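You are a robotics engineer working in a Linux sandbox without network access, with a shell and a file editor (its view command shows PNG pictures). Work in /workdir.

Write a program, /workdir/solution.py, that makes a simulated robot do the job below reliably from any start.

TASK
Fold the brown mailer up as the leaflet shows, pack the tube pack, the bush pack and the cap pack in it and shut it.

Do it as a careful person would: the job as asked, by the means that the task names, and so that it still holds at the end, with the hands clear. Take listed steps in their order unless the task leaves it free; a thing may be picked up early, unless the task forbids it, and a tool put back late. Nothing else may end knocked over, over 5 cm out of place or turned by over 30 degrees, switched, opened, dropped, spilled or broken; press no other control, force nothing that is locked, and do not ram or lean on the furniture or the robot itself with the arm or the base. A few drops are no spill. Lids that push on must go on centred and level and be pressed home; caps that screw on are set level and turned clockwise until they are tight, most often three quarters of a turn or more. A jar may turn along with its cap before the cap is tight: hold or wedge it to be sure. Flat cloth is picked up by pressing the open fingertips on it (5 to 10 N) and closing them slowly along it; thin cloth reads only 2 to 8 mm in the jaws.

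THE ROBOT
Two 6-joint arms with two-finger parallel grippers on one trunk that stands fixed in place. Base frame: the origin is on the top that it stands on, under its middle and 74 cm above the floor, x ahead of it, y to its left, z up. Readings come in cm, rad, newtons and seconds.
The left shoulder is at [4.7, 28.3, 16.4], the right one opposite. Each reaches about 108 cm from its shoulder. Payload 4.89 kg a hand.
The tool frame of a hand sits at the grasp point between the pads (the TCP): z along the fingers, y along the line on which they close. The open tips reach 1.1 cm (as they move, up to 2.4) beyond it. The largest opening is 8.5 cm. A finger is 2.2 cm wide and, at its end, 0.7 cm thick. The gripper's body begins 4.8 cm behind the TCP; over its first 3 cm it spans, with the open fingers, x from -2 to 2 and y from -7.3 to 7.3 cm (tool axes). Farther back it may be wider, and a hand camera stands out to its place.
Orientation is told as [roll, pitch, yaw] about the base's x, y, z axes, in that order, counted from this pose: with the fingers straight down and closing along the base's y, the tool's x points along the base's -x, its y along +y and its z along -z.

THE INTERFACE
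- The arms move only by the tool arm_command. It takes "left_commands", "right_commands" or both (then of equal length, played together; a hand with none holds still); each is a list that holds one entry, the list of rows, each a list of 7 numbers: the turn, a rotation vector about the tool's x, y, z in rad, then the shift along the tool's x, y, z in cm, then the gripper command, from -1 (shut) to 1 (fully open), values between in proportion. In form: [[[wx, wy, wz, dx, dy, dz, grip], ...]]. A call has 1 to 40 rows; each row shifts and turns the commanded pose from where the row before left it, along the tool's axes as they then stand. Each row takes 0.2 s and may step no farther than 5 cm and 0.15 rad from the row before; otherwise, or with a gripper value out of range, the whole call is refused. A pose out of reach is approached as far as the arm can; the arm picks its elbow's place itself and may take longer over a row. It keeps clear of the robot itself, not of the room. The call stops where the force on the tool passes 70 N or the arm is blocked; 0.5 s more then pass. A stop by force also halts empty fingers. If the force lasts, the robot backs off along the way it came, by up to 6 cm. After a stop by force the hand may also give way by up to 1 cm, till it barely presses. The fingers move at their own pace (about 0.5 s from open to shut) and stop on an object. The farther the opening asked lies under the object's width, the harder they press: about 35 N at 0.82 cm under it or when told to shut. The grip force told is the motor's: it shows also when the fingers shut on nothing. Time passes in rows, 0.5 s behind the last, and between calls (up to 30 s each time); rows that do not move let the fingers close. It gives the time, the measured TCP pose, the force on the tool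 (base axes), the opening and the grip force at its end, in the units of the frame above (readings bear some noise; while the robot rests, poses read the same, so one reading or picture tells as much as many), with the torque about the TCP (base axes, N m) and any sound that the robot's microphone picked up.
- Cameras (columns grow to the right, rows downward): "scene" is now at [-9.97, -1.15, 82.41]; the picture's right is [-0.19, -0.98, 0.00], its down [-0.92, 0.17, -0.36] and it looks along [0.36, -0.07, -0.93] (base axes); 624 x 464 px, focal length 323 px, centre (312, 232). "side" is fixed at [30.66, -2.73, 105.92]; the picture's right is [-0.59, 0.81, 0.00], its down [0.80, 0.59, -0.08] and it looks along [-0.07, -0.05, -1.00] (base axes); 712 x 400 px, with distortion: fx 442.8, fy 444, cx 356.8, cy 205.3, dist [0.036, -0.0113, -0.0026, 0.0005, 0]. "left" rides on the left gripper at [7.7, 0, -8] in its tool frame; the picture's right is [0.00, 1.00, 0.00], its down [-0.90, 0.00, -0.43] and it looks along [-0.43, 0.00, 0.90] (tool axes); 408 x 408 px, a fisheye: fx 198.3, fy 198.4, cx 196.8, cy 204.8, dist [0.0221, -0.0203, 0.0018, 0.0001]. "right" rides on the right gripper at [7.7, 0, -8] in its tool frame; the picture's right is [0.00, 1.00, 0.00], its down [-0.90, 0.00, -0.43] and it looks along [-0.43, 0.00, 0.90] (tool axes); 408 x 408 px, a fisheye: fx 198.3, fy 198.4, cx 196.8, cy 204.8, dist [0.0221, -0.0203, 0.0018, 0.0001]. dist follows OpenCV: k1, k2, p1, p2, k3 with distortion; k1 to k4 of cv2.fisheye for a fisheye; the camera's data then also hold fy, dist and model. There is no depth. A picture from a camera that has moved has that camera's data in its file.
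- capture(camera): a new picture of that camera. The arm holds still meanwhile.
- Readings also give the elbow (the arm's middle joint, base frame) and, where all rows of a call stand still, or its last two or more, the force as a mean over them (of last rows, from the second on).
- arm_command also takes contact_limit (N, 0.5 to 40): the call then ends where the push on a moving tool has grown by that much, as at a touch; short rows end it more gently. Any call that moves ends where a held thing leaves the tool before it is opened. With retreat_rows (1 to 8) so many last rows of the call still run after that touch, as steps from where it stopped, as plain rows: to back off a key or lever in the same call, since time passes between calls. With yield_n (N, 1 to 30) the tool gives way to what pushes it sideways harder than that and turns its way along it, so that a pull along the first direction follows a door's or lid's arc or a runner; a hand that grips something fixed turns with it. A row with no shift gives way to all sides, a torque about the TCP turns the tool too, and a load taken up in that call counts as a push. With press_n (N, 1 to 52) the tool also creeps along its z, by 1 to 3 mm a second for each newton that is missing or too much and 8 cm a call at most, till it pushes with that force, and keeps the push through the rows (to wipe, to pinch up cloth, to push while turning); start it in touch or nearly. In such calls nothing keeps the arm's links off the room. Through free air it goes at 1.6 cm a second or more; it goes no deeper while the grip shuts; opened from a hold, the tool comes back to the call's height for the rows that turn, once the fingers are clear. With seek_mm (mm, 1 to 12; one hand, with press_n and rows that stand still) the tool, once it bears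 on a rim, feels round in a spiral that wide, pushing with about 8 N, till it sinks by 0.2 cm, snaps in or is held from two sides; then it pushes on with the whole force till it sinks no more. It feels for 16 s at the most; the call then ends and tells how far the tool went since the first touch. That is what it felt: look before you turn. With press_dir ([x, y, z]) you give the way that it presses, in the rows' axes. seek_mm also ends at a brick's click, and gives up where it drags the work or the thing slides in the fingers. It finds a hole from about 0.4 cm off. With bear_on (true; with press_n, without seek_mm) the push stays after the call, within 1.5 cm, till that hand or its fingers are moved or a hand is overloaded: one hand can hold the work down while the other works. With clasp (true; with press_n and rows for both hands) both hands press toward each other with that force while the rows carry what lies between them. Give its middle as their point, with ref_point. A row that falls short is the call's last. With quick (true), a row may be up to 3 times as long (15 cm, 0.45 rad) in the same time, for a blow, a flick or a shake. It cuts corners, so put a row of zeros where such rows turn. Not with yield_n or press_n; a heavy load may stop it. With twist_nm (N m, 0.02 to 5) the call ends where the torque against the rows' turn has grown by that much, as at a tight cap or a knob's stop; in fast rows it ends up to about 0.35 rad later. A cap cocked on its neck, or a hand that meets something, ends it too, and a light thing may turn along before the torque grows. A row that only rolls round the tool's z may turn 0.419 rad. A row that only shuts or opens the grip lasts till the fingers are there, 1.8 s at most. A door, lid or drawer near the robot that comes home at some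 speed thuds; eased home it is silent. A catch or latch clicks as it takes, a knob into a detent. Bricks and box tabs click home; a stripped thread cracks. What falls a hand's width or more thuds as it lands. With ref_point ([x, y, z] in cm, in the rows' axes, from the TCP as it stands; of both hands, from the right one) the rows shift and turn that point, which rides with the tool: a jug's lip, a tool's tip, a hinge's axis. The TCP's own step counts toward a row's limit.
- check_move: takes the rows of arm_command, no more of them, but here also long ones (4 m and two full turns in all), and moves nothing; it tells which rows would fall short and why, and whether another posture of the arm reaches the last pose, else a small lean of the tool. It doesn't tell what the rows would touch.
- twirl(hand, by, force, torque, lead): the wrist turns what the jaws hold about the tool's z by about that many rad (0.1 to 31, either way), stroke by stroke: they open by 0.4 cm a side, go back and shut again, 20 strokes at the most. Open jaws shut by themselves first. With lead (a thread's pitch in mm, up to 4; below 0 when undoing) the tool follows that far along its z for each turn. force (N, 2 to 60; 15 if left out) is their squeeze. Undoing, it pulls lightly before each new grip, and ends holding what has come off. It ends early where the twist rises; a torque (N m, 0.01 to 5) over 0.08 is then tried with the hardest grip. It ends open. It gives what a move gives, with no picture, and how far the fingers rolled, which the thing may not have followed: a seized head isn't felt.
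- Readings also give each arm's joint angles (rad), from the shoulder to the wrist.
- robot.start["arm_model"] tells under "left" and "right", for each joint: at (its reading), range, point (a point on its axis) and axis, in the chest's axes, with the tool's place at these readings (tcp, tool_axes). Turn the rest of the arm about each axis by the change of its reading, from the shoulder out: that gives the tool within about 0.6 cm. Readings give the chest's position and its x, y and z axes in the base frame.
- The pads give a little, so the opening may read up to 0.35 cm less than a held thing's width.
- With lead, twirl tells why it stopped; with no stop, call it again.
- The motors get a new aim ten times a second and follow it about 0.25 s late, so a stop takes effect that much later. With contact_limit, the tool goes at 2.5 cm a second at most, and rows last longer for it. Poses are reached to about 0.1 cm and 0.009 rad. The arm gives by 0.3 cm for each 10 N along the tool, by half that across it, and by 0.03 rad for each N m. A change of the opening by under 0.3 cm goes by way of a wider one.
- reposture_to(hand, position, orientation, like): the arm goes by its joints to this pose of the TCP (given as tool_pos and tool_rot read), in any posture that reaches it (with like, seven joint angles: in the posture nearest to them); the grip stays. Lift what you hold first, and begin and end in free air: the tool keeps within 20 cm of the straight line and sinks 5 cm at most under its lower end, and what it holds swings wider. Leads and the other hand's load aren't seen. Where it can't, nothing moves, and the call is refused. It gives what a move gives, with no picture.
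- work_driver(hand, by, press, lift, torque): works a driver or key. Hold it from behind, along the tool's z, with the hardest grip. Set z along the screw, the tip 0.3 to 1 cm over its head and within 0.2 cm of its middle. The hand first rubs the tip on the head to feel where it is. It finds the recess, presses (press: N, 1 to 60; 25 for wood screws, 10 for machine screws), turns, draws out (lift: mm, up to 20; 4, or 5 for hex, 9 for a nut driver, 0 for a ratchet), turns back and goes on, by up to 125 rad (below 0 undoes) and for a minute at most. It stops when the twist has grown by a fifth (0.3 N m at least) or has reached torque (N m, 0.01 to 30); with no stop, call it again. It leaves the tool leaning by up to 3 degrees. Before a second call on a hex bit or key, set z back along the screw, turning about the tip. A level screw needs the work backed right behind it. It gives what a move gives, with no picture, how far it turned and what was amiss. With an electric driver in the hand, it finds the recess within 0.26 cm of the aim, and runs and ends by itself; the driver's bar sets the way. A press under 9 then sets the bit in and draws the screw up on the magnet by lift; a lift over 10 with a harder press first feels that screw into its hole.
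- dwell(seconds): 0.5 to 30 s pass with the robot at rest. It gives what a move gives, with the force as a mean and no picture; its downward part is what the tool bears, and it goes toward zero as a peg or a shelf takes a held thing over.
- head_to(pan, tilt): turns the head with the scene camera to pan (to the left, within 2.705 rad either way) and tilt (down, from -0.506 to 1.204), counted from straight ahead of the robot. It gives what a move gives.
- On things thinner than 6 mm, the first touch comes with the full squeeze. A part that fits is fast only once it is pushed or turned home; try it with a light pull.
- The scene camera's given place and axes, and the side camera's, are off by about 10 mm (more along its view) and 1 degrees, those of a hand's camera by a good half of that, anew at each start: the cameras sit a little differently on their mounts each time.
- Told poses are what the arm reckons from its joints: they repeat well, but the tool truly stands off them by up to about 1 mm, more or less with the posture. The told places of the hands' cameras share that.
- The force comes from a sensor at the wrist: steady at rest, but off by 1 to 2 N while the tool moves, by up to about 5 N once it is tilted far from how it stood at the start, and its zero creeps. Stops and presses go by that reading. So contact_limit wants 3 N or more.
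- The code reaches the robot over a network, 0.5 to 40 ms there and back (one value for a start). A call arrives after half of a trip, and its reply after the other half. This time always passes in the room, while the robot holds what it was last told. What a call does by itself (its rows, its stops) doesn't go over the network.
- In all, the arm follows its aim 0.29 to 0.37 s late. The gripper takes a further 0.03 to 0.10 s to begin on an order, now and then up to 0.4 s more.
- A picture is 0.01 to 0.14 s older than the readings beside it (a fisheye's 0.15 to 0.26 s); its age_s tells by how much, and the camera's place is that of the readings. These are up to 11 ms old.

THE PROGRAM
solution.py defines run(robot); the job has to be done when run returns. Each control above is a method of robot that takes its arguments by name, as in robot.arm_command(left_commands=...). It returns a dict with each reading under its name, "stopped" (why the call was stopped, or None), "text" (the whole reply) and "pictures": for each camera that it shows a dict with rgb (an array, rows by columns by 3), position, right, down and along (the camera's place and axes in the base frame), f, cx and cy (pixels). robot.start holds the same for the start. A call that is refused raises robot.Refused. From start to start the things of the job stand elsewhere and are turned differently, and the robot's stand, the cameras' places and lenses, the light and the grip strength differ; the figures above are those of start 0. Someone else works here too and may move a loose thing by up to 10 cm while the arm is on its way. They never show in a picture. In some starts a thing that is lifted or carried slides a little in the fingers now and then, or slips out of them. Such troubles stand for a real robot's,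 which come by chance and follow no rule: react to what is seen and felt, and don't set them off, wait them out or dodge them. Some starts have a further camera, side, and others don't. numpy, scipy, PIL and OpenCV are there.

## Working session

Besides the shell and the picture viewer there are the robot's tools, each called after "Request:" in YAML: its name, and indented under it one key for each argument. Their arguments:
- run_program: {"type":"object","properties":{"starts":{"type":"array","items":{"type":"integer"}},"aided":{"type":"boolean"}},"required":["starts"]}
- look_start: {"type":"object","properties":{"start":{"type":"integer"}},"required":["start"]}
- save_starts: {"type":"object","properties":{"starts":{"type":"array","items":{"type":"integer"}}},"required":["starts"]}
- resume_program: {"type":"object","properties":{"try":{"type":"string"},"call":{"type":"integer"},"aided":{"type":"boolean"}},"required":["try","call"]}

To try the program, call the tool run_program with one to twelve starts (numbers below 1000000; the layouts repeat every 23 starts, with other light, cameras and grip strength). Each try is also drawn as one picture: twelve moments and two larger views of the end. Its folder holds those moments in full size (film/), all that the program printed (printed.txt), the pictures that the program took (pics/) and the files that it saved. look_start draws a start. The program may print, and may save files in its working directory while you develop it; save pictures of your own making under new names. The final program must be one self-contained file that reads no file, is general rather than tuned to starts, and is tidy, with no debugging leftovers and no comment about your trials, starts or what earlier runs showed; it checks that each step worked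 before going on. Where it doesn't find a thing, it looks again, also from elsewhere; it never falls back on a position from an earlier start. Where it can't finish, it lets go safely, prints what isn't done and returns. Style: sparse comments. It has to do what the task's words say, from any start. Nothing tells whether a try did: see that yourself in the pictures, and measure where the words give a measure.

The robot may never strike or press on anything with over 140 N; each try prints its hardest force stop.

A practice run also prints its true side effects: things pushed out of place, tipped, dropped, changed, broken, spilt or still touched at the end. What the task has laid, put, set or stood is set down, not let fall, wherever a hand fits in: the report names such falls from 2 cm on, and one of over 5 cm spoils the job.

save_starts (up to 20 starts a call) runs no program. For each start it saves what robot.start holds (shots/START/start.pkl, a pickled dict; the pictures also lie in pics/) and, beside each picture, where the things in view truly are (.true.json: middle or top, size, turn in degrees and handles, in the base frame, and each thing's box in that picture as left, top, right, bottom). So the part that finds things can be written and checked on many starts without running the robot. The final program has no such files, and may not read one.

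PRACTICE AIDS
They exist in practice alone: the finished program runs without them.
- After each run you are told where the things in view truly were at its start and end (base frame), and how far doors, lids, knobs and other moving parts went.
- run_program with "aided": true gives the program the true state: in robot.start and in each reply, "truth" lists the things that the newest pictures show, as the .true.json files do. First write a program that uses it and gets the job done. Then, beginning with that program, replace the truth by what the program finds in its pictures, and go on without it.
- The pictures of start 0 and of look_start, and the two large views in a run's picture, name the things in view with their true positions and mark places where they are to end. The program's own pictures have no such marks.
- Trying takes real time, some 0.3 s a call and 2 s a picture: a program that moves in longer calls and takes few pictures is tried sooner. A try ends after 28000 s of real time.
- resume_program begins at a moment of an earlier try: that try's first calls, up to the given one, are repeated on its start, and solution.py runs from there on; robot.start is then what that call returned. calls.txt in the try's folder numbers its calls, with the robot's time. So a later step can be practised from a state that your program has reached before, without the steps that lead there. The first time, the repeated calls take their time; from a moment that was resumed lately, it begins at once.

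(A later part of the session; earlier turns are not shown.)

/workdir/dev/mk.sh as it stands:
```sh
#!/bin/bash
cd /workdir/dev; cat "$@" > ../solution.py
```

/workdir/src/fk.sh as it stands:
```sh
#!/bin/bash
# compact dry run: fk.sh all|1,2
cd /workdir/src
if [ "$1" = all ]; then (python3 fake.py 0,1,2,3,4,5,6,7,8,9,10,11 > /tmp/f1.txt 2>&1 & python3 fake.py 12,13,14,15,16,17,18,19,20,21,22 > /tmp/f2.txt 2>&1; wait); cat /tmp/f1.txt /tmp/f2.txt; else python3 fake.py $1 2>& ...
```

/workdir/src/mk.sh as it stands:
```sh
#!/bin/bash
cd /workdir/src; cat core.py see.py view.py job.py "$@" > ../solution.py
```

Request:
resume_program:
  try: "060_start247"
  call: 363
  aided: true

```text
start 247: the program ran to its end; ended at 693 s after 75 calls; force stops 0; side effects: mailer lid is still touched; picture: runs/063_start247/film.png
truly, at the start (base frame, cm): brown mailer middle [25.8, -3.8, 0.2], turned 67.0 degrees; tube pack middle [29.8, -36.4, 0.9], turned 143.0 degrees; brown mailer inside top [25.4, -3.6, 0.3], turned 67.0 degrees; bush pack middle [35.4, 41.0, 0.9], turned 173.0 degrees; cap pack middle [17.9, 31.2, 0.9], turned -173.0 degrees; brown mailer front wall middle [34.2, -7.3, 0.2], turned to 0.0 degrees (shut 90.0, open 0.0); brown mailer right inner wall middle [33.8, 15.4, 0.2], turned to 0.0 degrees (shut 90.0, open 0.0)
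truly, at the end (base frame, cm): brown mailer middle [17.7, -0.1, 0.2], turned 91.0 degrees; tube pack middle [13.7, -0.2, 1.2], turned 91.0 degrees; brown mailer inside top [17.3, -0.1, 0.3], turned 91.0 degrees; bush pack middle [18.5, 4.8, 1.2], turned -88.0 degrees; cap pack middle [18.8, -4.3, 1.2], turned -91.0 degrees; brown mailer tuck flap middle [23.3, 0.0, 6.6], turned to 98.4 degrees (shut 90.0, open 0.0); brown mailer lid middle [17.5, -0.1, 8.1], turned to 74.3 degrees (shut 90.0, open 0.0); brown mailer front wall middle [23.9, 0.0, 3.4], turned to 84.3 degrees (shut 90.0, open 0.0); brown mailer right wall top middle [17.6, 9.9, 6.7], turned to 85.8 degrees (shut 90.0, open 0.0); brown mailer right outer wall middle [17.5, 10.2, 3.4], turned to 89.6 degrees (shut 90.0, open 0.0); brown mailer right lid wing middle [18.0, 9.1, 5.8], turned to 88.7 degrees (shut 90.0, open 0.0); brown mailer back wall middle [11.8, -0.2, 3.4], turned to 91.2 degrees (shut 90.0, open 0.0); brown mailer left lid wing middle [18.2, -9.4, 5.8], turned to 88.7 degrees (shut 90.0, open 0.0); brown mailer left wall top middle [17.8, -10.1, 6.7], turned to 89.3 degrees (shut 90.0, open 0.0); brown mailer left front ear middle [21.4, -10.1, 3.5], turned to 89.5 degrees (shut 90.0, open 0.0); brown mailer left inner wall middle [17.8, -9.7, 3.5], turned to 90.1 degrees (shut 90.0, open 0.0)
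truly, parts that move: brown mailer front wall turns from 90 (shut) to 0 (open) degrees: 0 at the start, 0 to 84.3 on the way, 84.3 at the end; brown mailer right inner wall turns from 90 (shut) to 0 (open) degrees: 0 at the start, 0 to 93.6 on the way, 93.6 at the end; brown mailer right wall top turns from 90 (shut) to 0 (open) degrees: 87.3 at the start, 85.8 to 87.3 on the way, 85.8 at the end; brown mailer right outer wall turns from 90 (shut) to 0 (open) degrees: 89.8 at the start, 89.5 to 89.8 on the way, 89.6 at the end; brown mailer right back ear turns from 90 (shut) to 0 (open) degrees: 89.5 at the start, 89.5 to 89.5 on the way, 89.5 at the end; brown mailer right lid wing turns from 90 (shut) to 0 (open) degrees: -0.6 at the start, -0.6 to 98.3 on the way, 88.7 at the end; brown mailer back wall turns from 90 (shut) to 0 (open) degrees: 84.5 at the start, 84.5 to 91.2 on the way, 91.2 at the end; brown mailer lid turns from 90 (shut) to 0 (open) degrees: 1.5 at the start, -2.4 to 74.3 on the way, 74.3 at the end
```

```bash
cd /workdir; cut -c1-200 runs/063_start247/log.txt | head -44; for f in runs/060_*/log.txt; do grep -B12 "== pack the cap pack try 1" $f | grep -E "find|STUCK|==" | cut -c1-120; done
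```

```text
== fold the wings in and shut the lid try 0 #363 t=619
#364 _stepgo+8 l op0.97 @29.5,-0.1,90 FR=84 BA=84 TU=76 BE+=90 O+=90 T+=87 I+=93 I-=90   
#368 look 0 q0.85 err -0.15,0.14,-0.6 TU 60/76  
#369 _stepgo+8 l T-=90   
#370 fold_wings+20 l r BE-=90 O-=90   
#374 look 1 q0.84 err -0.25,0.14,-0.1 TU 59/76  
#375 fold_wings+21 l F-3,1,7 op0.28 r F3,-1,4 op0.32 @29.8,0.2,91 TU=68 W+=98 W-=96   
#376 fold_wings+26 l op0.32 r op0.32 @18.7,0.1,91 LI=3   
#377 fold_wings+27 l op0.28 r F1,-3,5 op0.32 @17.6,0.0,91 LI=51 W+=92 W-=91   
#378 _stepgo+8 r W-=88   
#379 shut+21 r   
#383 look 2 q0.89 err 0.28,0.25,-0.3   
#384 _stepgo+8 r   
   STOP stopped in row 16 (right hand): the force on the tool changed by as much as was asked; the
#385 _stepgo+8 r FE-=90   
#386 _stepgo+8 l W+=88   
#387 _stepgo+8 l   
#388 _stepgo+3 r TU=72   
   step 0 F [-0.5 -0.5  1.3] op6.87 {'X': 17.8, 'YA': 91.0, 'LI': 49.9, 'TU': 71.6, 'BA': 86.1, 'FR': 84.3}
#393 _stepgo+3 r @18.0,-0.1,91 TU=92   
   step 1 F [-1.2 -0.9  1.5] op5.96 {'X': 18.0, 'YA': 91.0, 'LI': 50.7, 'TU': 92.1, 'BA': 86.6, 'FR': 84.3}
#398 _stepgo+3 r F1,-2,3 op4.96 BA=87 LI=55 TU=110   
   step 2 F [ 0.8 -1.8  2.9] op4.96 {'X': 18.1, 'YA': 91.0, 'LI': 54.9, 'TU': 110.2, 'BA': 87.4, 'FR': 84.3}
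#403 _stepgo+3 r F1,-2,3   
   step 3 F [ 0.6 -1.7  2.8] op5.00 {'X': 18.1, 'YA': 91.0, 'LI': 56.4, 'TU': 112.6, 'BA': 87.4, 'FR': 84.3}
#408 _stepgo+3 r F-1,-2,3 op5.04 LI=61   
   step 4 F [-0.6 -1.8  2.6] op5.04 {'X': 18.1, 'YA': 91.0, 'LI': 61.4, 'TU': 112.7, 'BA': 87.4, 'FR': 84.3}
#413 _stepgo+3 r LI=67 TU=114   
   step 5 F [-0.7 -2.1  1.9] op5.00 {'X': 18.1, 'YA': 91.0, 'LI': 66.8, 'TU': 113.5, 'BA': 87.5, 'FR': 84.3}
#419 _stepgo+3 r op4.28 BA=91   
   step 6 F [-2.1 -1.6  1.4] op4.28 {'X': 17.8, 'YA': 90.0, 'LI': 68.3, 'TU': 111.8, 'BA': 91.0, 'FR': 84.3}
#424 _stepgo+3 r F-3,-2,2 op3.51 @18.3,-0.1,91 LI=73 TU=118   
   step 7 F [-3.  -1.7  1.7] op3.51 {'X': 18.3, 'YA': 91.0, 'LI': 72.7, 'TU': 118.4, 'BA': 91.2, 'FR': 84.3}
#429 _stepgo+3 r F2,-1,3 @17.5,-0.1,90 TU=99   
   step 8 F [ 2.2 -0.7  2.6] op4.24 {'X': 17.5, 'YA': 90.0, 'LI': 73.7, 'TU': 98.6, 'BA': 91.2, 'FR': 84.3}
#434 _stepgo+3 r F-2,-1,2 op6.12   
   step 9 F [-2.5 -0.7  2.3] op6.12 {'X': 17.7, 'YA': 91.0, 'LI': 74.2, 'TU': 98.4, 'BA': 91.2, 'FR': 84.3}
  File "solution.py", line 1154, in shut
    gently([straddle(*x) for x in way] + [press(77, 4.2), press(78, 6)], 15)
    ~~~~~~^^^^^^^^^^^^^^^^^^^^^^^^^^^^^^^^^^^^^^^^^^^^^^^^^^^^^^^^^^^^^^^^^^
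  File "solution.py", line 1140, in gently
    bot.go(w, way, step=step, turn=0.08, contact_limit=limit)
    ~~~~~~^^^^^^^^^^^^^^^^^^^^^^^^^^^^^^^^^^^^^^^^^^^^^^^^^^^
  File "solution.py", line 1701, in _stepgo
   find cap 33 32.0,24.1,90 err 0.00,0.15,0.0 z0.9
== pack the cap pack try 1 #303 t=523
   find cap 30 25.4,36.2,92 err -0.25,0.10,0.5 z0.9
== pack the cap pack try 1 #278 t=488
   find cap 30 31.8,24.1,88 err 0.05,-0.15,-1.5 z0.9
== pack the cap pack try 1 #278 t=492
   find cap 34 32.0,27.1,90 err 0.00,0.05,1.0 z0.9
== pack the cap pack try 1 #308 t=520
```

```bash
cd /workdir/src; ./mk.sh dev.py x1.py; timeout 550 ./fk.sh 0,9,17 2>&1 | cut -c1-220 | tail -20
```

```text
 | 0: t=535 | 9: t=613 | 17: t=499 | 
```

Request:
run_program:
  starts: [690,707,691,692,693,695,698,699,700,704,708,710]
  aided: true

```text
start 690: the program ran to its end; ended at 635 s after 337 calls; force stops 0; side effects: none; picture: runs/064_start690/film.png
truly, at the start (base frame, cm): brown mailer middle [27.7, -2.8, 0.2], turned 96.0 degrees; tube pack middle [18.3, -35.0, 0.9], turned 138.0 degrees; brown mailer inside top [27.3, -2.9, 0.3], turned 96.0 degrees; bush pack middle [11.9, 20.2, 0.9], turned 90.0 degrees; cap pack middle [3.0, 26.4, 0.9], turned 66.0 degrees; brown mailer right front ear middle [35.5, 10.6, 0.2], turned to -0.0 degrees (shut 90.0, open 0.0); brown mailer left front ear middle [37.9, -14.5, 0.2], turned to -0.0 degrees (shut 90.0, open 0.0); brown mailer front wall middle [36.8, -1.9, 0.2], turned to 0.0 degrees (shut 90.0, open 0.0); brown mailer right inner wall middle [25.7, 17.8, 0.2], turned to 0.0 degrees (shut 90.0, open 0.0); brown mailer right wall top middle [26.1, 14.3, 0.2], turned to 0.0 degrees (shut 90.0,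 open 0.0); brown mailer right outer wall middle [26.4, 10.7, 0.2], turned to -0.0 degrees (shut 90.0, open 0.0); brown mailer left outer wall middle [29.1, -16.4, 0.2], turned to -0.0 degrees (shut 90.0, open 0.0); brown mailer left wall top middle [29.4, -19.9, 0.2], turned to 0.0 degrees (shut 90.0, open 0.0); brown mailer left inner wall middle [29.8, -23.4, 0.2], turned to 0.0 degrees (shut 90.0, open 0.0); brown mailer right back ear middle [17.5, 8.9, 0.2], turned to 0.0 degrees (shut 90.0, open 0.0)
truly, at the end (base frame, cm): brown mailer middle [18.2, 0.1, 0.2], turned 92.0 degrees; tube pack middle [14.1, -0.3, 1.2], turned 92.0 degrees; brown mailer inside top [17.8, 0.1, 0.3], turned 92.0 degrees; bush pack middle [19.1, 4.7, 1.2], turned -88.0 degrees; cap pack middle [19.4, -3.9, 1.2], turned -89.0 degrees; brown mailer left wall top middle [18.5, -9.9, 6.7], turned to 87.2 degrees (shut 90.0, open 0.0); brown mailer right wall top middle [17.9, 10.1, 6.7], turned to 83.3 degrees (shut 90.0, open 0.0); brown mailer left front ear middle [22.1, -9.8, 3.5], turned to 89.5 degrees (shut 90.0, open 0.0); brown mailer right front ear middle [21.5, 10.2, 3.5], turned to 89.5 degrees (shut 90.0, open 0.0); brown mailer left outer wall middle [18.5, -10.2, 3.4], turned to 89.6 degrees (shut 90.0, open 0.0); brown mailer right outer wall middle [17.9, 10.5, 3.4], turned to 89.6 degrees (shut 90.0, open 0.0); brown mailer left lid wing middle [18.2, -9.1, 4.2], turned to 88.8 degrees (shut 90.0, open 0.0); brown mailer left inner wall middle [18.5, -9.5, 3.5], turned to 92.4 degrees (shut 90.0, open 0.0); brown mailer right lid wing middle [17.7, 9.3, 4.2], turned to 89.0 degrees (shut 90.0, open 0.0); brown mailer right inner wall middle [17.9, 9.8, 3.5], turned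 to 96.0 degrees (shut 90.0, open 0.0); brown mailer left back ear middle [15.1, -10.0, 3.3], turned to 89.5 degrees (shut 90.0, open 0.0)
truly, parts that move: brown mailer right front ear turns from 90 (shut) to 0 (open) degrees: -0 at the start, -21.7 to 147.8 on the way, 89.5 at the end; brown mailer left front ear turns from 90 (shut) to 0 (open) degrees: -0 at the start, -21.7 to 149.2 on the way, 89.5 at the end; brown mailer front wall turns from 90 (shut) to 0 (open) degrees: 0 at the start, -16.9 to 145.9 on the way, 84.1 at the end; brown mailer right inner wall turns from 90 (shut) to 0 (open) degrees: 0 at the start, 0 to 141.9 on the way, 96 at the end; brown mailer right wall top turns from 90 (shut) to 0 (open) degrees: 0 at the start, -0.1 to 89.2 on the way, 83.3 at the end; brown mailer right outer wall turns from 90 (shut) to 0 (open) degrees: -0 at the start, -2.1 to 90.4 on the way, 89.6 at the end; brown mailer left outer wall turns from 90 (shut) to 0 (open) degrees: -0 at the start, -0.1 to 90.5 on the way, 89.6 at the end; brown mailer left wall top turns from 90 (shut) to 0 (open) degrees: 0 at the start, -0.3 to 90.1 on the way, 87.2 at the end

start 707: the program ran to its end; ended at 554 s after 341 calls; force stops 0; side effects: none; picture: runs/064_start707/film.png
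truly, at the start (base frame, cm): brown mailer middle [25.8, -3.8, 0.2], turned 67.0 degrees; tube pack middle [29.8, -36.4, 0.9], turned 143.0 degrees; brown mailer inside top [25.4, -3.6, 0.3], turned 67.0 degrees; bush pack middle [35.4, 41.0, 0.9], turned 173.0 degrees; cap pack middle [17.9, 31.2, 0.9], turned -173.0 degrees; brown mailer front wall middle [34.2, -7.3, 0.2], turned to 0.0 degrees (shut 90.0, open 0.0); brown mailer right front ear middle [39.0, 4.4, 0.2], turned to -0.0 degrees (shut 90.0, open 0.0); brown mailer left front ear middle [29.2, -18.9, 0.2], turned to -0.0 degrees (shut 90.0, open 0.0); brown mailer right inner wall middle [33.8, 15.4, 0.2], turned to 0.0 degrees (shut 90.0, open 0.0); brown mailer right wall top middle [32.4, 12.1, 0.2], turned to 0.0 degrees (shut 90.0, open 0.0); brown mailer right outer wall middle [31.0, 8.8, 0.2], turned to -0.0 degrees (shut 90.0, open 0.0)
truly, at the end (base frame, cm): brown mailer middle [29.3, 0.0, 0.2], turned 90.0 degrees; tube pack middle [30.0, -29.7, 0.9], turned 137.0 degrees; brown mailer inside top [28.9, 0.0, 0.3], turned 90.0 degrees; bush pack middle [35.4, 41.0, 0.9], turned 173.0 degrees; cap pack middle [17.9, 31.2, 0.9], turned -173.0 degrees; brown mailer right lid wing middle [22.2, 11.6, 12.4], turned to 0.5 degrees (shut 90.0, open 0.0); brown mailer left lid wing middle [22.2, -11.6, 12.4], turned to 0.2 degrees (shut 90.0, open 0.0); brown mailer right wall top middle [29.3, 10.0, 6.7], turned to 84.4 degrees (shut 90.0, open 0.0); brown mailer left wall top middle [29.3, -10.0, 6.7], turned to 89.2 degrees (shut 90.0, open 0.0); brown mailer right front ear middle [32.8, 10.0, 3.5], turned to 89.5 degrees (shut 90.0, open 0.0); brown mailer left front ear middle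 [32.8, -10.0, 3.5], turned to 89.5 degrees (shut 90.0, open 0.0); brown mailer right outer wall middle [29.3, 10.4, 3.4], turned to 89.5 degrees (shut 90.0, open 0.0); brown mailer left outer wall middle [29.3, -10.3, 3.4], turned to 89.5 degrees (shut 90.0, open 0.0); brown mailer right inner wall middle [29.3, 9.6, 3.5], turned to 94.9 degrees (shut 90.0, open 0.0); brown mailer left inner wall middle [29.3, -9.6, 3.5], turned to 90.2 degrees (shut 90.0, open 0.0); brown mailer right back ear middle [25.7, 10.0, 3.5], turned to 89.5 degrees (shut 90.0, open 0.0)
truly, parts that move: brown mailer front wall turns from 90 (shut) to 0 (open) degrees: 0 at the start, -16.2 to 147 on the way, 85 at the end; brown mailer right front ear turns from 90 (shut) to 0 (open) degrees: -0 at the start, -24.6 to 152 on the way, 89.5 at the end; brown mailer left front ear turns from 90 (shut) to 0 (open) degrees: -0 at the start, -24.6 to 147.9 on the way, 89.5 at the end; brown mailer right inner wall turns from 90 (shut) to 0 (open) degrees: 0 at the start, 0 to 142.5 on the way, 94.9 at the end; brown mailer right wall top turns from 90 (shut) to 0 (open) degrees: 0 at the start, -0.2 to 89.1 on the way, 84.4 at the end; brown mailer right outer wall turns from 90 (shut) to 0 (open) degrees: -0 at the start, -0.1 to 90.4 on the way, 89.5 at the end; brown mailer left outer wall turns from 90 (shut) to 0 (open) degrees: -0 at the start, -1.3 to 90.4 on the way, 89.5 at the end; brown mailer right back ear turns from 90 (shut) to 0 (open) degrees: 0 at the start, 0 to 128.5 on the way, 89.5 at the end

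start 691: the program ran to its end; ended at 628 s after 356 calls; force stops 0; side effects: none; picture: runs/064_start691/film.png
truly, at the start (base frame, cm): brown mailer middle [30.1, 3.5, 0.2], turned 100.0 degrees; tube pack middle [22.3, -37.5, 0.9], turned 138.0 degrees; brown mailer inside top [29.7, 3.4, 0.3], turned 100.0 degrees; bush pack middle [24.1, 33.8, 0.9], turned 41.0 degrees; cap pack middle [6.8, 28.3, 0.9], turned 148.0 degrees; brown mailer left front ear middle [41.1, -7.4, 0.2], turned to -0.0 degrees (shut 90.0, open 0.0); brown mailer front wall middle [39.1, 5.0, 0.2], turned to -0.0 degrees (shut 90.0, open 0.0); brown mailer left outer wall middle [32.4, -9.9, 0.2], turned to -0.0 degrees (shut 90.0, open 0.0); brown mailer left wall top middle [33.0, -13.4, 0.2], turned to 0.0 degrees (shut 90.0, open 0.0); brown mailer left inner wall middle [33.6, -16.9, 0.2], turned to 0.0 degrees (shut 90.0, open 0.0); brown mailer right front ear middle [36.8, 17.5, 0.2], turned to -0.0 degrees (shut 90.0, open 0.0); brown mailer left back ear middle [23.3, -10.5, 0.2], turned to 0.0 degrees (shut 90.0, open 0.0); brown mailer right outer wall middle [27.8, 16.9, 0.2], turned to -0.0 degrees (shut 90.0, open 0.0); brown mailer back wall middle [21.0, 2.0, 0.2], turned to -0.0 degrees (shut 90.0, open 0.0)
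truly, at the end (base frame, cm): brown mailer middle [18.0, -0.1, 0.2], turned 92.0 degrees; tube pack middle [14.0, -0.2, 1.2], turned 93.0 degrees; brown mailer inside top [17.6, -0.1, 0.3], turned 92.0 degrees; bush pack middle [18.8, 4.2, 1.2], turned 95.0 degrees; brown mailer left wall top middle [18.4, -10.1, 6.7], turned to 87.9 degrees (shut 90.0, open 0.0); brown mailer left front ear middle [22.0, -9.9, 3.5], turned to 89.6 degrees (shut 90.0, open 0.0); brown mailer right wall top middle [17.6, 10.0, 6.7], turned to 84.6 degrees (shut 90.0, open 0.0); brown mailer right front ear middle [21.2, 10.1, 3.5], turned to 89.5 degrees (shut 90.0, open 0.0); brown mailer left outer wall middle [18.4, -10.4, 3.4], turned to 89.6 degrees (shut 90.0, open 0.0); brown mailer left lid wing middle [18.4, -9.3, 4.2], turned to 88.7 degrees (shut 90.0, open 0.0); brown mailer left inner wall middle [18.4, -9.7, 3.5], turned to 91.7 degrees (shut 90.0, open 0.0); brown mailer right outer wall middle [17.5, 10.3, 3.4], turned to 89.6 degrees (shut 90.0, open 0.0); brown mailer right lid wing middle [17.6, 9.2, 4.2], turned to 89.0 degrees (shut 90.0, open 0.0); brown mailer right inner wall middle [17.6, 9.6, 3.5], turned to 94.8 degrees (shut 90.0, open 0.0); brown mailer left back ear middle [15.2, -10.2, 3.2], turned to 89.5 degrees (shut 90.0, open 0.0); brown mailer right back ear middle [14.4, 9.8, 3.2], turned to 89.5 degrees (shut 90.0, open 0.0)
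truly, parts that move: brown mailer left front ear turns from 90 (shut) to 0 (open) degrees: -0 at the start, -22.4 to 148.9 on the way, 89.6 at the end; brown mailer front wall turns from 90 (shut) to 0 (open) degrees: -0 at the start, -16.6 to 146.2 on the way, 84.1 at the end; brown mailer left outer wall turns from 90 (shut) to 0 (open) degrees: -0 at the start, -0 to 90.7 on the way, 89.6 at the end; brown mailer left wall top turns from 90 (shut) to 0 (open) degrees: 0 at the start, -0.3 to 90.9 on the way, 87.9 at the end; brown mailer left inner wall turns from 90 (shut) to 0 (open) degrees: 0 at the start, 0 to 144.9 on the way, 91.7 at the end; brown mailer right front ear turns from 90 (shut) to 0 (open) degrees: -0 at the start, -22.4 to 147.5 on the way, 89.5 at the end; brown mailer left back ear turns from 90 (shut) to 0 (open) degrees: 0 at the start, 0 to 132.3 on the way, 89.5 at the end; brown mailer right outer wall turns from 90 (shut) to 0 (open) degrees: -0 at the start, -1.5 to 91.5 on the way, 89.6 at the end

start 692: the program ran to its end; ended at 667 s after 382 calls; force stops 0; side effects: none; picture: runs/064_start692/film.png
truly, at the start (base frame, cm): brown mailer middle [18.8, 1.1, 0.2], turned 69.0 degrees; tube pack middle [25.7, -44.9, 0.9], turned -99.0 degrees; brown mailer inside top [18.4, 1.2, 0.3], turned 69.0 degrees; bush pack middle [22.3, 28.7, 0.9], turned -87.0 degrees; cap pack middle [5.8, 28.8, 0.9], turned -68.0 degrees; brown mailer front wall middle [27.3, -2.2, 0.2], turned to 0.0 degrees (shut 90.0, open 0.0); brown mailer left front ear middle [22.7, -14.0, 0.2], turned to -0.0 degrees (shut 90.0, open 0.0)
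truly, at the end (base frame, cm): brown mailer middle [17.5, -0.1, 0.2], turned 91.0 degrees; tube pack middle [13.5, 0.2, 1.2], turned 91.0 degrees; brown mailer inside top [17.1, -0.1, 0.3], turned 91.0 degrees; bush pack middle [18.7, 4.5, 1.2], turned 92.0 degrees; cap pack middle [18.8, -4.4, 1.2], turned -91.0 degrees; brown mailer left wall top middle [17.6, -10.1, 6.7], turned to 87.5 degrees (shut 90.0, open 0.0); brown mailer right wall top middle [17.4, 10.0, 6.7], turned to 84.6 degrees (shut 90.0, open 0.0); brown mailer left front ear middle [21.2, -10.0, 3.5], turned to 89.5 degrees (shut 90.0, open 0.0); brown mailer right front ear middle [21.0, 10.0, 3.5], turned to 89.5 degrees (shut 90.0, open 0.0); brown mailer left outer wall middle [17.6, -10.4, 3.4], turned to 89.6 degrees (shut 90.0, open 0.0); brown mailer right outer wall middle [17.4, 10.3, 3.4], turned to 89.6 degrees (shut 90.0, open 0.0); brown mailer left lid wing middle [17.3, -9.3, 4.2], turned to 88.9 degrees (shut 90.0, open 0.0); brown mailer right lid wing middle [17.1, 9.2, 4.2], turned to 89.0 degrees (shut 90.0, open 0.0); brown mailer left inner wall middle [17.6, -9.7, 3.5], turned to 91.9 degrees (shut 90.0, open 0.0); brown mailer right inner wall middle [17.4, 9.6, 3.5], turned to 94.8 degrees (shut 90.0, open 0.0); brown mailer left back ear middle [14.3, -10.1, 3.3], turned to 89.5 degrees (shut 90.0, open 0.0)
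truly, parts that move: brown mailer front wall turns from 90 (shut) to 0 (open) degrees: 0 at the start, -17.4 to 145.9 on the way, 84.1 at the end; brown mailer left front ear turns from 90 (shut) to 0 (open) degrees: -0 at the start, -21.6 to 149.8 on the way, 89.5 at the end; brown mailer right wall top turns from 90 (shut) to 0 (open) degrees: 0 at the start, -0.2 to 89.9 on the way, 84.6 at the end; brown mailer right inner wall turns from 90 (shut) to 0 (open) degrees: 0 at the start, 0 to 142.5 on the way, 94.8 at the end; brown mailer right outer wall turns from 90 (shut) to 0 (open) degrees: -0 at the start, -0 to 90.6 on the way, 89.6 at the end; brown mailer right front ear turns from 90 (shut) to 0 (open) degrees: -0 at the start, -21.6 to 149.6 on the way, 89.5 at the end; brown mailer right back ear turns from 90 (shut) to 0 (open) degrees: 0 at the start, 0 to 128.2 on the way, 89.5 at the end; brown mailer left outer wall turns from 90 (shut) to 0 (open) degrees: -0 at the start, -1.9 to 90.5 on the way, 89.6 at the end

start 693: the program ran to its end; ended at 684 s after 395 calls; force stops 0; side effects: none; picture: runs/064_start693/film.png
truly, at the start (base frame, cm): brown mailer middle [23.0, -5.2, 0.2], turned 72.0 degrees; tube pack middle [27.6, -39.1, 0.9], turned 12.0 degrees; brown mailer inside top [22.7, -5.1, 0.3], turned 72.0 degrees; bush pack middle [6.7, 19.9, 0.9], turned 172.0 degrees; cap pack middle [23.2, 27.8, 0.9], turned 78.0 degrees; brown mailer right inner wall middle [29.5, 14.5, 0.2], turned to 0.0 degrees (shut 90.0, open 0.0); brown mailer right front ear middle [35.6, 4.0, 0.2], turned to -0.0 degrees (shut 90.0, open 0.0); brown mailer right wall top middle [28.4, 11.1, 0.2], turned to 0.0 degrees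 (shut 90.0, open 0.0); brown mailer left front ear middle [27.6, -20.0, 0.2], turned to -0.0 degrees (shut 90.0, open 0.0); brown mailer right outer wall middle [27.3, 7.7, 0.2], turned to -0.0 degrees (shut 90.0, open 0.0); brown mailer front wall middle [31.7, -8.1, 0.2], turned to 0.0 degrees (shut 90.0, open 0.0)
truly, at the end (base frame, cm): brown mailer middle [18.0, -0.1, 0.2], turned 90.0 degrees; tube pack middle [14.0, 0.1, 1.2], turned -90.0 degrees; brown mailer inside top [17.6, -0.1, 0.3], turned 90.0 degrees; bush pack middle [19.0, 4.8, 1.2], turned 91.0 degrees; cap pack middle [19.0, -4.5, 1.2], turned 89.0 degrees; brown mailer left wall top middle [17.9, -10.2, 6.7], turned to 87.9 degrees (shut 90.0, open 0.0); brown mailer right wall top middle [18.0, 9.9, 6.7], turned to 84.0 degrees (shut 90.0, open 0.0); brown mailer left front ear middle [21.5, -10.2, 3.5], turned to 89.5 degrees (shut 90.0, open 0.0); brown mailer right front ear middle [21.6, 9.8, 3.5], turned to 89.5 degrees (shut 90.0, open 0.0); brown mailer left outer wall middle [17.9, -10.5, 3.4], turned to 89.6 degrees (shut 90.0, open 0.0); brown mailer right outer wall middle [18.0, 10.2, 3.4], turned to 89.6 degrees (shut 90.0, open 0.0); brown mailer left lid wing middle [17.9, -9.4, 4.1], turned to 89.0 degrees (shut 90.0, open 0.0); brown mailer right lid wing middle [18.0, 9.1, 4.1], turned to 88.9 degrees (shut 90.0, open 0.0); brown mailer left inner wall middle [17.9, -9.8, 3.5], turned to 91.5 degrees (shut 90.0, open 0.0); brown mailer right inner wall middle [18.0, 9.5, 3.5], turned to 95.5 degrees (shut 90.0, open 0.0); brown mailer right back ear middle [14.8, 9.9, 3.2], turned to 89.5 degrees (shut 90.0, open 0.0)
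truly, parts that move: brown mailer right inner wall turns from 90 (shut) to 0 (open) degrees: 0 at the start, 0 to 143.3 on the way, 95.5 at the end; brown mailer right front ear turns from 90 (shut) to 0 (open) degrees: -0 at the start, -24 to 149.8 on the way, 89.5 at the end; brown mailer right wall top turns from 90 (shut) to 0 (open) degrees: 0 at the start, -5 to 89.6 on the way, 84 at the end; brown mailer left front ear turns from 90 (shut) to 0 (open) degrees: -0 at the start, -24 to 147.9 on the way, 89.5 at the end; brown mailer right outer wall turns from 90 (shut) to 0 (open) degrees: -0 at the start, -2.2 to 90.6 on the way, 89.6 at the end; brown mailer front wall turns from 90 (shut) to 0 (open) degrees: 0 at the start, -17.8 to 146.8 on the way, 84 at the end; brown mailer left outer wall turns from 90 (shut) to 0 (open) degrees: -0 at the start, -0 to 90.5 on the way, 89.6 at the end; brown mailer left wall top turns from 90 (shut) to 0 (open) degrees: 0 at the start, -0.4 to 90.7 on the way, 87.9 at the end

start 695: the program ran to its end; ended at 95 s after 82 calls; force stops 0; side effects: none; picture: runs/064_start695/film.png
truly, at the start (base frame, cm): brown mailer middle [20.0, 15.0, 0.2], turned 97.0 degrees; tube pack middle [22.0, -27.3, 0.9], turned 20.0 degrees; brown mailer inside top [19.6, 14.9, 0.3], turned 97.0 degrees; bush pack middle [24.9, 40.5, 0.9], turned 151.0 degrees; cap pack middle [33.9, 32.2, 0.9], turned -157.0 degrees; brown mailer left front ear middle [30.4, 3.5, 0.2], turned to -0.0 degrees (shut 90.0, open 0.0); brown mailer front wall middle [29.1, 16.0, 0.2], turned to 0.0 degrees (shut 90.0, open 0.0); brown mailer left outer wall middle [21.6, 1.5, 0.2], turned to -0.0 degrees (shut 90.0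, open 0.0); brown mailer left wall top middle [22.0, -2.1, 0.2], turned to 0.0 degrees (shut 90.0, open 0.0); brown mailer left inner wall middle [22.4, -5.6, 0.2], turned to 0.0 degrees (shut 90.0, open 0.0); brown mailer right front ear middle [27.5, 28.6, 0.2], turned to -0.0 degrees (shut 90.0, open 0.0)
truly, at the end (base frame, cm): brown mailer middle [20.0, 15.0, 0.2], turned 97.0 degrees; tube pack middle [31.9, -37.5, 0.9], turned 90.0 degrees; brown mailer inside top [19.6, 14.9, 0.3], turned 97.0 degrees; bush pack middle [30.9, 45.6, 0.9], turned 151.0 degrees; cap pack middle [33.9, 32.2, 0.9], turned -157.0 degrees; brown mailer right front ear middle [27.5, 28.6, 0.2], turned to -0.0 degrees (shut 90.0, open 0.0); brown mailer front wall middle [29.1, 16.0, 0.2], turned to 0.0 degrees (shut 90.0, open 0.0); brown mailer right outer wall middle [18.4, 28.5, 0.2], turned to -0.0 degrees (shut 90.0, open 0.0); brown mailer right wall top middle [18.0, 32.0, 0.2], turned to 0.0 degrees (shut 90.0, open 0.0); brown mailer right inner wall middle [17.6, 35.5, 0.2], turned to 0.0 degrees (shut 90.0, open 0.0); brown mailer left front ear middle [30.4, 3.5, 0.2], turned to -0.0 degrees (shut 90.0, open 0.0); brown mailer right back ear middle [9.6, 26.4, 0.2], turned to 0.0 degrees (shut 90.0, open 0.0); brown mailer left inner wall middle [22.4, -5.6, 0.2], turned to 0.0 degrees (shut 90.0, open 0.0); brown mailer back wall middle [10.9, 13.9, 0.2], turned to -0.0 degrees (shut 90.0, open 0.0); brown mailer left wall top middle [22.0, -2.1, 0.2], turned to 0.0 degrees (shut 90.0, open 0.0); brown mailer left outer wall middle [21.6, 1.5, 0.2], turned to -0.0 degrees (shut 90.0, open 0.0)
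truly, parts that move: brown mailer left front ear turns from 90 (shut) to 0 (open) degrees: -0 at the start, -0 to -0 on the way, -0 at the end; brown mailer front wall turns from 90 (shut) to 0 (open) degrees: 0 at the start, 0 to 0 on the way, 0 at the end; brown mailer left outer wall turns from 90 (shut) to 0 (open) degrees: -0 at the start, -0 to -0 on the way, -0 at the end; brown mailer left wall top turns from 90 (shut) to 0 (open) degrees: 0 at the start, 0 to 0 on the way, 0 at the end; brown mailer left inner wall turns from 90 (shut) to 0 (open) degrees: 0 at the start, 0 to 0 on the way, 0 at the end; brown mailer right front ear turns from 90 (shut) to 0 (open) degrees: -0 at the start, -0 to -0 on the way, -0 at the end; brown mailer right outer wall turns from 90 (shut) to 0 (open) degrees: -0 at the start, -0 to -0 on the way, -0 at the end; brown mailer right wall top turns from 90 (shut) to 0 (open) degrees: 0 at the start, 0 to 0 on the way, 0 at the end

start 698: the program ran to its end; ended at 690 s after 407 calls; force stops 0; side effects: none; picture: runs/064_start698/film.png
truly, at the start (base frame, cm): brown mailer middle [19.0, 3.9, 0.2], turned 115.0 degrees; tube pack middle [22.8, -44.2, 0.9], turned 91.0 degrees; brown mailer inside top [18.6, 3.7, 0.3], turned 115.0 degrees; bush pack middle [26.5, 30.3, 0.9], turned -159.0 degrees; cap pack middle [14.6, 31.8, 0.9], turned 155.0 degrees; brown mailer left front ear middle [32.6, -3.6, 0.2], turned to -0.0 degrees (shut 90.0, open 0.0); brown mailer left inner wall middle [27.9, -14.8, 0.2], turned to 0.0 degrees (shut 90.0, open 0.0); brown mailer left wall top middle [26.4, -11.6, 0.2], turned to 0.0 degrees (shut 90.0, open 0.0); brown mailer front wall middle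 [27.2, 7.8, 0.2], turned to 0.0 degrees (shut 90.0, open 0.0); brown mailer left outer wall middle [24.8, -8.4, 0.2], turned to -0.0 degrees (shut 90.0, open 0.0)
truly, at the end (base frame, cm): brown mailer middle [17.6, -0.2, 0.2], turned 91.0 degrees; tube pack middle [13.6, -0.5, 1.2], turned 91.0 degrees; brown mailer inside top [17.2, -0.2, 0.3], turned 91.0 degrees; bush pack middle [18.5, 4.5, 1.2], turned -85.0 degrees; cap pack middle [19.0, -4.8, 1.2], turned 88.0 degrees; brown mailer left wall top middle [17.7, -10.3, 6.7], turned to 87.7 degrees (shut 90.0, open 0.0); brown mailer left front ear middle [21.3, -10.2, 3.5], turned to 89.5 degrees (shut 90.0, open 0.0); brown mailer right wall top middle [17.5, 9.8, 6.7], turned to 81.0 degrees (shut 90.0, open 0.0); brown mailer right front ear middle [21.1, 9.8, 3.5], turned to 89.5 degrees (shut 90.0, open 0.0); brown mailer left outer wall middle [17.7, -10.6, 3.4], turned to 89.6 degrees (shut 90.0, open 0.0); brown mailer left lid wing middle [17.8, -9.5, 4.2], turned to 89.0 degrees (shut 90.0, open 0.0); brown mailer left inner wall middle [17.7, -9.9, 3.5], turned to 91.7 degrees (shut 90.0, open 0.0); brown mailer right outer wall middle [17.5, 10.1, 3.4], turned to 89.6 degrees (shut 90.0, open 0.0); brown mailer right lid wing middle [17.6, 9.0, 4.2], turned to 89.0 degrees (shut 90.0, open 0.0); brown mailer right inner wall middle [17.5, 9.4, 3.6], turned to 98.4 degrees (shut 90.0, open 0.0); brown mailer left back ear middle [14.5, -10.3, 3.2], turned to 89.5 degrees (shut 90.0, open 0.0)
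truly, parts that move: brown mailer left front ear turns from 90 (shut) to 0 (open) degrees: -0 at the start, -22.1 to 146.7 on the way, 89.5 at the end; brown mailer left inner wall turns from 90 (shut) to 0 (open) degrees: 0 at the start, 0 to 144.6 on the way, 91.7 at the end; brown mailer left wall top turns from 90 (shut) to 0 (open) degrees: 0 at the start, -0.3 to 89.6 on the way, 87.7 at the end; brown mailer front wall turns from 90 (shut) to 0 (open) degrees: 0 at the start, -17.9 to 146.1 on the way, 84.1 at the end; brown mailer left outer wall turns from 90 (shut) to 0 (open) degrees: -0 at the start, -2.2 to 90.5 on the way, 89.6 at the end; brown mailer right front ear turns from 90 (shut) to 0 (open) degrees: -0 at the start, -22.1 to 151.2 on the way, 89.5 at the end; brown mailer left back ear turns from 90 (shut) to 0 (open) degrees: 0 at the start, -0.4 to 126 on the way, 89.5 at the end; brown mailer right outer wall turns from 90 (shut) to 0 (open) degrees: -0 at the start, -0 to 91 on the way, 89.6 at the end

start 699: the program ran to its end; ended at 172 s after 145 calls; force stops 0; side effects: none; picture: runs/064_start699/film.png
truly, at the start (base frame, cm): brown mailer middle [20.9, 6.8, 0.2], turned -125.0 degrees; tube pack middle [25.8, 37.5, 0.9], turned -92.0 degrees; brown mailer inside top [21.2, 6.5, 0.3], turned -125.0 degrees; bush pack middle [9.9, -20.8, 0.9], turned -33.0 degrees; cap pack middle [17.2, -33.4, 0.9], turned 121.0 degrees; supply carton middle [63.5, -41.0, 5.0], turned -94.0 degrees; leaflet middle [55.8, 9.5, 13.3], turned -75.0 degrees; brown mailer tuck flap middle [42.8, -8.7, 0.2], turned to -0.0 degrees (shut 90.0, open 0.0); brown mailer left lid wing middle [42.5, 5.7, 0.2], turned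 to 0.0 degrees (shut 90.0, open 0.0); brown mailer left back ear middle [35.6, 11.9, 0.2], turned to 0.0 degrees (shut 90.0, open 0.0); brown mailer left inner wall middle [32.9, 23.7, 0.2], turned to 0.0 degrees (shut 90.0, open 0.0); brown mailer left wall top middle [30.8, 20.8, 0.2], turned to 0.0 degrees (shut 90.0, open 0.0); brown mailer left outer wall middle [28.8, 17.9, 0.2], turned to -0.0 degrees (shut 90.0, open 0.0); brown mailer right lid wing middle [29.0, -13.2, 0.2], turned to 0.0 degrees (shut 90.0, open 0.0); brown mailer lid middle [35.7, -3.7, 0.2], turned to -0.0 degrees (shut 90.0, open 0.0); brown mailer back wall middle [28.4, 1.5, 0.2], turned to -0.0 degrees (shut 90.0, open 0.0)
truly, at the end (base frame, cm): brown mailer middle [20.9, 6.8, 0.2], turned -125.0 degrees; tube pack middle [31.9, 39.1, 0.9], turned -90.0 degrees; brown mailer inside top [21.2, 6.5, 0.3], turned -125.0 degrees; bush pack middle [9.9, -20.8, 0.9], turned -33.0 degrees; cap pack middle [17.2, -33.4, 0.9], turned 121.0 degrees; brown mailer left inner wall middle [32.9, 23.7, 0.2], turned to 0.0 degrees (shut 90.0, open 0.0); brown mailer left wall top middle [30.8, 20.8, 0.2], turned to 0.0 degrees (shut 90.0, open 0.0); brown mailer left outer wall middle [28.8, 17.9, 0.2], turned to -0.0 degrees (shut 90.0, open 0.0); leaflet middle [55.8, 9.5, 13.3], turned -75.0 degrees; brown mailer left back ear middle [35.6, 11.9, 0.2], turned to 0.0 degrees (shut 90.0, open 0.0); brown mailer left front ear middle [20.8, 22.3, 0.2], turned to -0.0 degrees (shut 90.0, open 0.0); brown mailer right lid wing middle [29.0, -13.2, 0.2], turned to 0.0 degrees (shut 90.0, open 0.0); brown mailer tuck flap middle [42.8, -8.7, 0.2], turned to -0.0 degrees (shut 90.0, open 0.0);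 supply carton middle [63.5, -41.0, 5.0], turned -94.0 degrees; brown mailer left lid wing middle [42.5, 5.7, 0.2], turned to 0.0 degrees (shut 90.0, open 0.0); brown mailer lid middle [35.7, -3.7, 0.2], turned to -0.0 degrees (shut 90.0, open 0.0)
truly, parts that move: brown mailer tuck flap turns from 90 (shut) to 0 (open) degrees: -0 at the start, -0 to -0 on the way, -0 at the end; brown mailer left lid wing turns from 90 (shut) to 0 (open) degrees: 0 at the start, 0 to 0 on the way, 0 at the end; brown mailer left back ear turns from 90 (shut) to 0 (open) degrees: 0 at the start, 0 to 0 on the way, 0 at the end; brown mailer left inner wall turns from 90 (shut) to 0 (open) degrees: 0 at the start, 0 to 0 on the way, 0 at the end; brown mailer left wall top turns from 90 (shut) to 0 (open) degrees: 0 at the start, 0 to 0 on the way, 0 at the end; brown mailer left outer wall turns from 90 (shut) to 0 (open) degrees: -0 at the start, -0 to -0 on the way, -0 at the end; brown mailer right lid wing turns from 90 (shut) to 0 (open) degrees: 0 at the start, 0 to 0 on the way, 0 at the end; brown mailer lid turns from 90 (shut) to 0 (open) degrees: -0 at the start, -0 to -0 on the way, -0 at the end

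start 700: the program ran to its end; ended at 760 s after 413 calls; force stops 0; side effects: none; picture: runs/064_start700/film.png
truly, at the start (base frame, cm): brown mailer middle [15.6, -1.0, 0.2], turned 70.0 degrees; tube pack middle [0.4, -27.2, 0.9], turned 123.0 degrees; brown mailer inside top [15.2, -0.9, 0.3], turned 70.0 degrees; bush pack middle [20.8, 31.3, 0.9], turned -6.0 degrees; cap pack middle [0.2, 29.1, 0.9], turned 9.0 degrees; brown mailer right front ear middle [28.4, 7.7, 0.2], turned to -0.0 degrees (shut 90.0, open 0.0); brown mailer front wall middle [24.2, -4.2, 0.2], turned to 0.0 degrees (shut 90.0, open 0.0); brown mailer right outer wall middle [20.3, 11.7, 0.2], turned to -0.0 degrees (shut 90.0, open 0.0); brown mailer right wall top middle [21.6, 15.1, 0.2], turned to 0.0 degrees (shut 90.0, open 0.0); brown mailer right inner wall middle [22.8, 18.4, 0.2], turned to 0.0 degrees (shut 90.0, open 0.0); brown mailer left front ear middle [19.7, -16.0, 0.2], turned to -0.0 degrees (shut 90.0, open 0.0); brown mailer right back ear middle [11.5, 14.0, 0.2], turned to 0.0 degrees (shut 90.0, open 0.0)
truly, at the end (base frame, cm): brown mailer middle [17.9, -0.1, 0.2], turned 90.0 degrees; tube pack middle [13.9, -0.3, 1.2], turned -90.0 degrees; brown mailer inside top [17.5, -0.1, 0.3], turned 90.0 degrees; bush pack middle [18.7, 4.5, 1.2], turned 92.0 degrees; cap pack middle [19.2, -4.5, 1.2], turned 89.0 degrees; brown mailer left wall top middle [18.0, -10.1, 6.7], turned to 89.9 degrees (shut 90.0, open 0.0); brown mailer right wall top middle [17.9, 10.0, 6.7], turned to 86.9 degrees (shut 90.0, open 0.0); brown mailer left front ear middle [21.6, -10.0, 3.5], turned to 89.5 degrees (shut 90.0, open 0.0); brown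 mailer right front ear middle [21.5, 10.0, 3.5], turned to 89.5 degrees (shut 90.0, open 0.0); brown mailer left outer wall middle [18.0, -10.4, 3.4], turned to 89.6 degrees (shut 90.0, open 0.0); brown mailer right outer wall middle [17.9, 10.3, 3.4], turned to 89.6 degrees (shut 90.0, open 0.0); brown mailer left lid wing middle [17.9, -9.3, 4.1], turned to 88.9 degrees (shut 90.0, open 0.0); brown mailer right lid wing middle [17.8, 9.2, 4.1], turned to 89.0 degrees (shut 90.0, open 0.0); brown mailer left inner wall middle [18.0, -9.7, 3.5], turned to 89.5 degrees (shut 90.0, open 0.0); brown mailer right inner wall middle [17.9, 9.6, 3.5], turned to 92.5 degrees (shut 90.0, open 0.0); brown mailer left back ear middle [14.8, -10.1, 3.2], turned to 89.5 degrees (shut 90.0, open 0.0)
truly, parts that move: brown mailer right front ear turns from 90 (shut) to 0 (open) degrees: -0 at the start, -24.6 to 149.8 on the way, 89.5 at the end; brown mailer front wall turns from 90 (shut) to 0 (open) degrees: 0 at the start, -17.9 to 147 on the way, 84.4 at the end; brown mailer right outer wall turns from 90 (shut) to 0 (open) degrees: -0 at the start, -1.8 to 90.5 on the way, 89.6 at the end; brown mailer right wall top turns from 90 (shut) to 0 (open) degrees: 0 at the start, -0.2 to 94 on the way, 86.9 at the end; brown mailer right inner wall turns from 90 (shut) to 0 (open) degrees: 0 at the start, 0 to 143.5 on the way, 92.5 at the end; brown mailer left front ear turns from 90 (shut) to 0 (open) degrees: -0 at the start, -24.6 to 150.7 on the way, 89.5 at the end; brown mailer right back ear turns from 90 (shut) to 0 (open) degrees: 0 at the start, -0.3 to 130.8 on the way, 89.5 at the end; brown mailer left outer wall turns from 90 (shut) to 0 (open) degrees: -0 at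 the start, -0 to 90.5 on the way, 89.6 at the end

start 704: the program ran to its end; ended at 611 s after 347 calls; force stops 0; side effects: none; picture: runs/064_start704/film.png
truly, at the start (base frame, cm): brown mailer middle [28.3, -0.1, 0.2], turned 112.0 degrees; tube pack middle [20.3, -38.3, 0.9], turned -66.0 degrees; brown mailer inside top [28.0, -0.3, 0.3], turned 112.0 degrees; bush pack middle [33.7, 33.8, 0.9], turned -144.0 degrees; cap pack middle [9.0, 24.4, 0.9], turned -53.0 degrees; brown mailer left front ear middle [41.4, -8.5, 0.2], turned to -0.0 degrees (shut 90.0, open 0.0); brown mailer left inner wall middle [36.0, -19.4, 0.2], turned to 0.0 degrees (shut 90.0, open 0.0); brown mailer left wall top middle [34.7, -16.1, 0.2], turned to 0.0 degrees (shut 90.0, open 0.0); brown mailer left outer wall middle [33.3, -12.8, 0.2], turned to -0.0 degrees (shut 90.0, open 0.0); brown mailer right front ear middle [32.1, 14.9, 0.2], turned to -0.0 degrees (shut 90.0, open 0.0); brown mailer front wall middle [36.8, 3.2, 0.2], turned to 0.0 degrees (shut 90.0, open 0.0)
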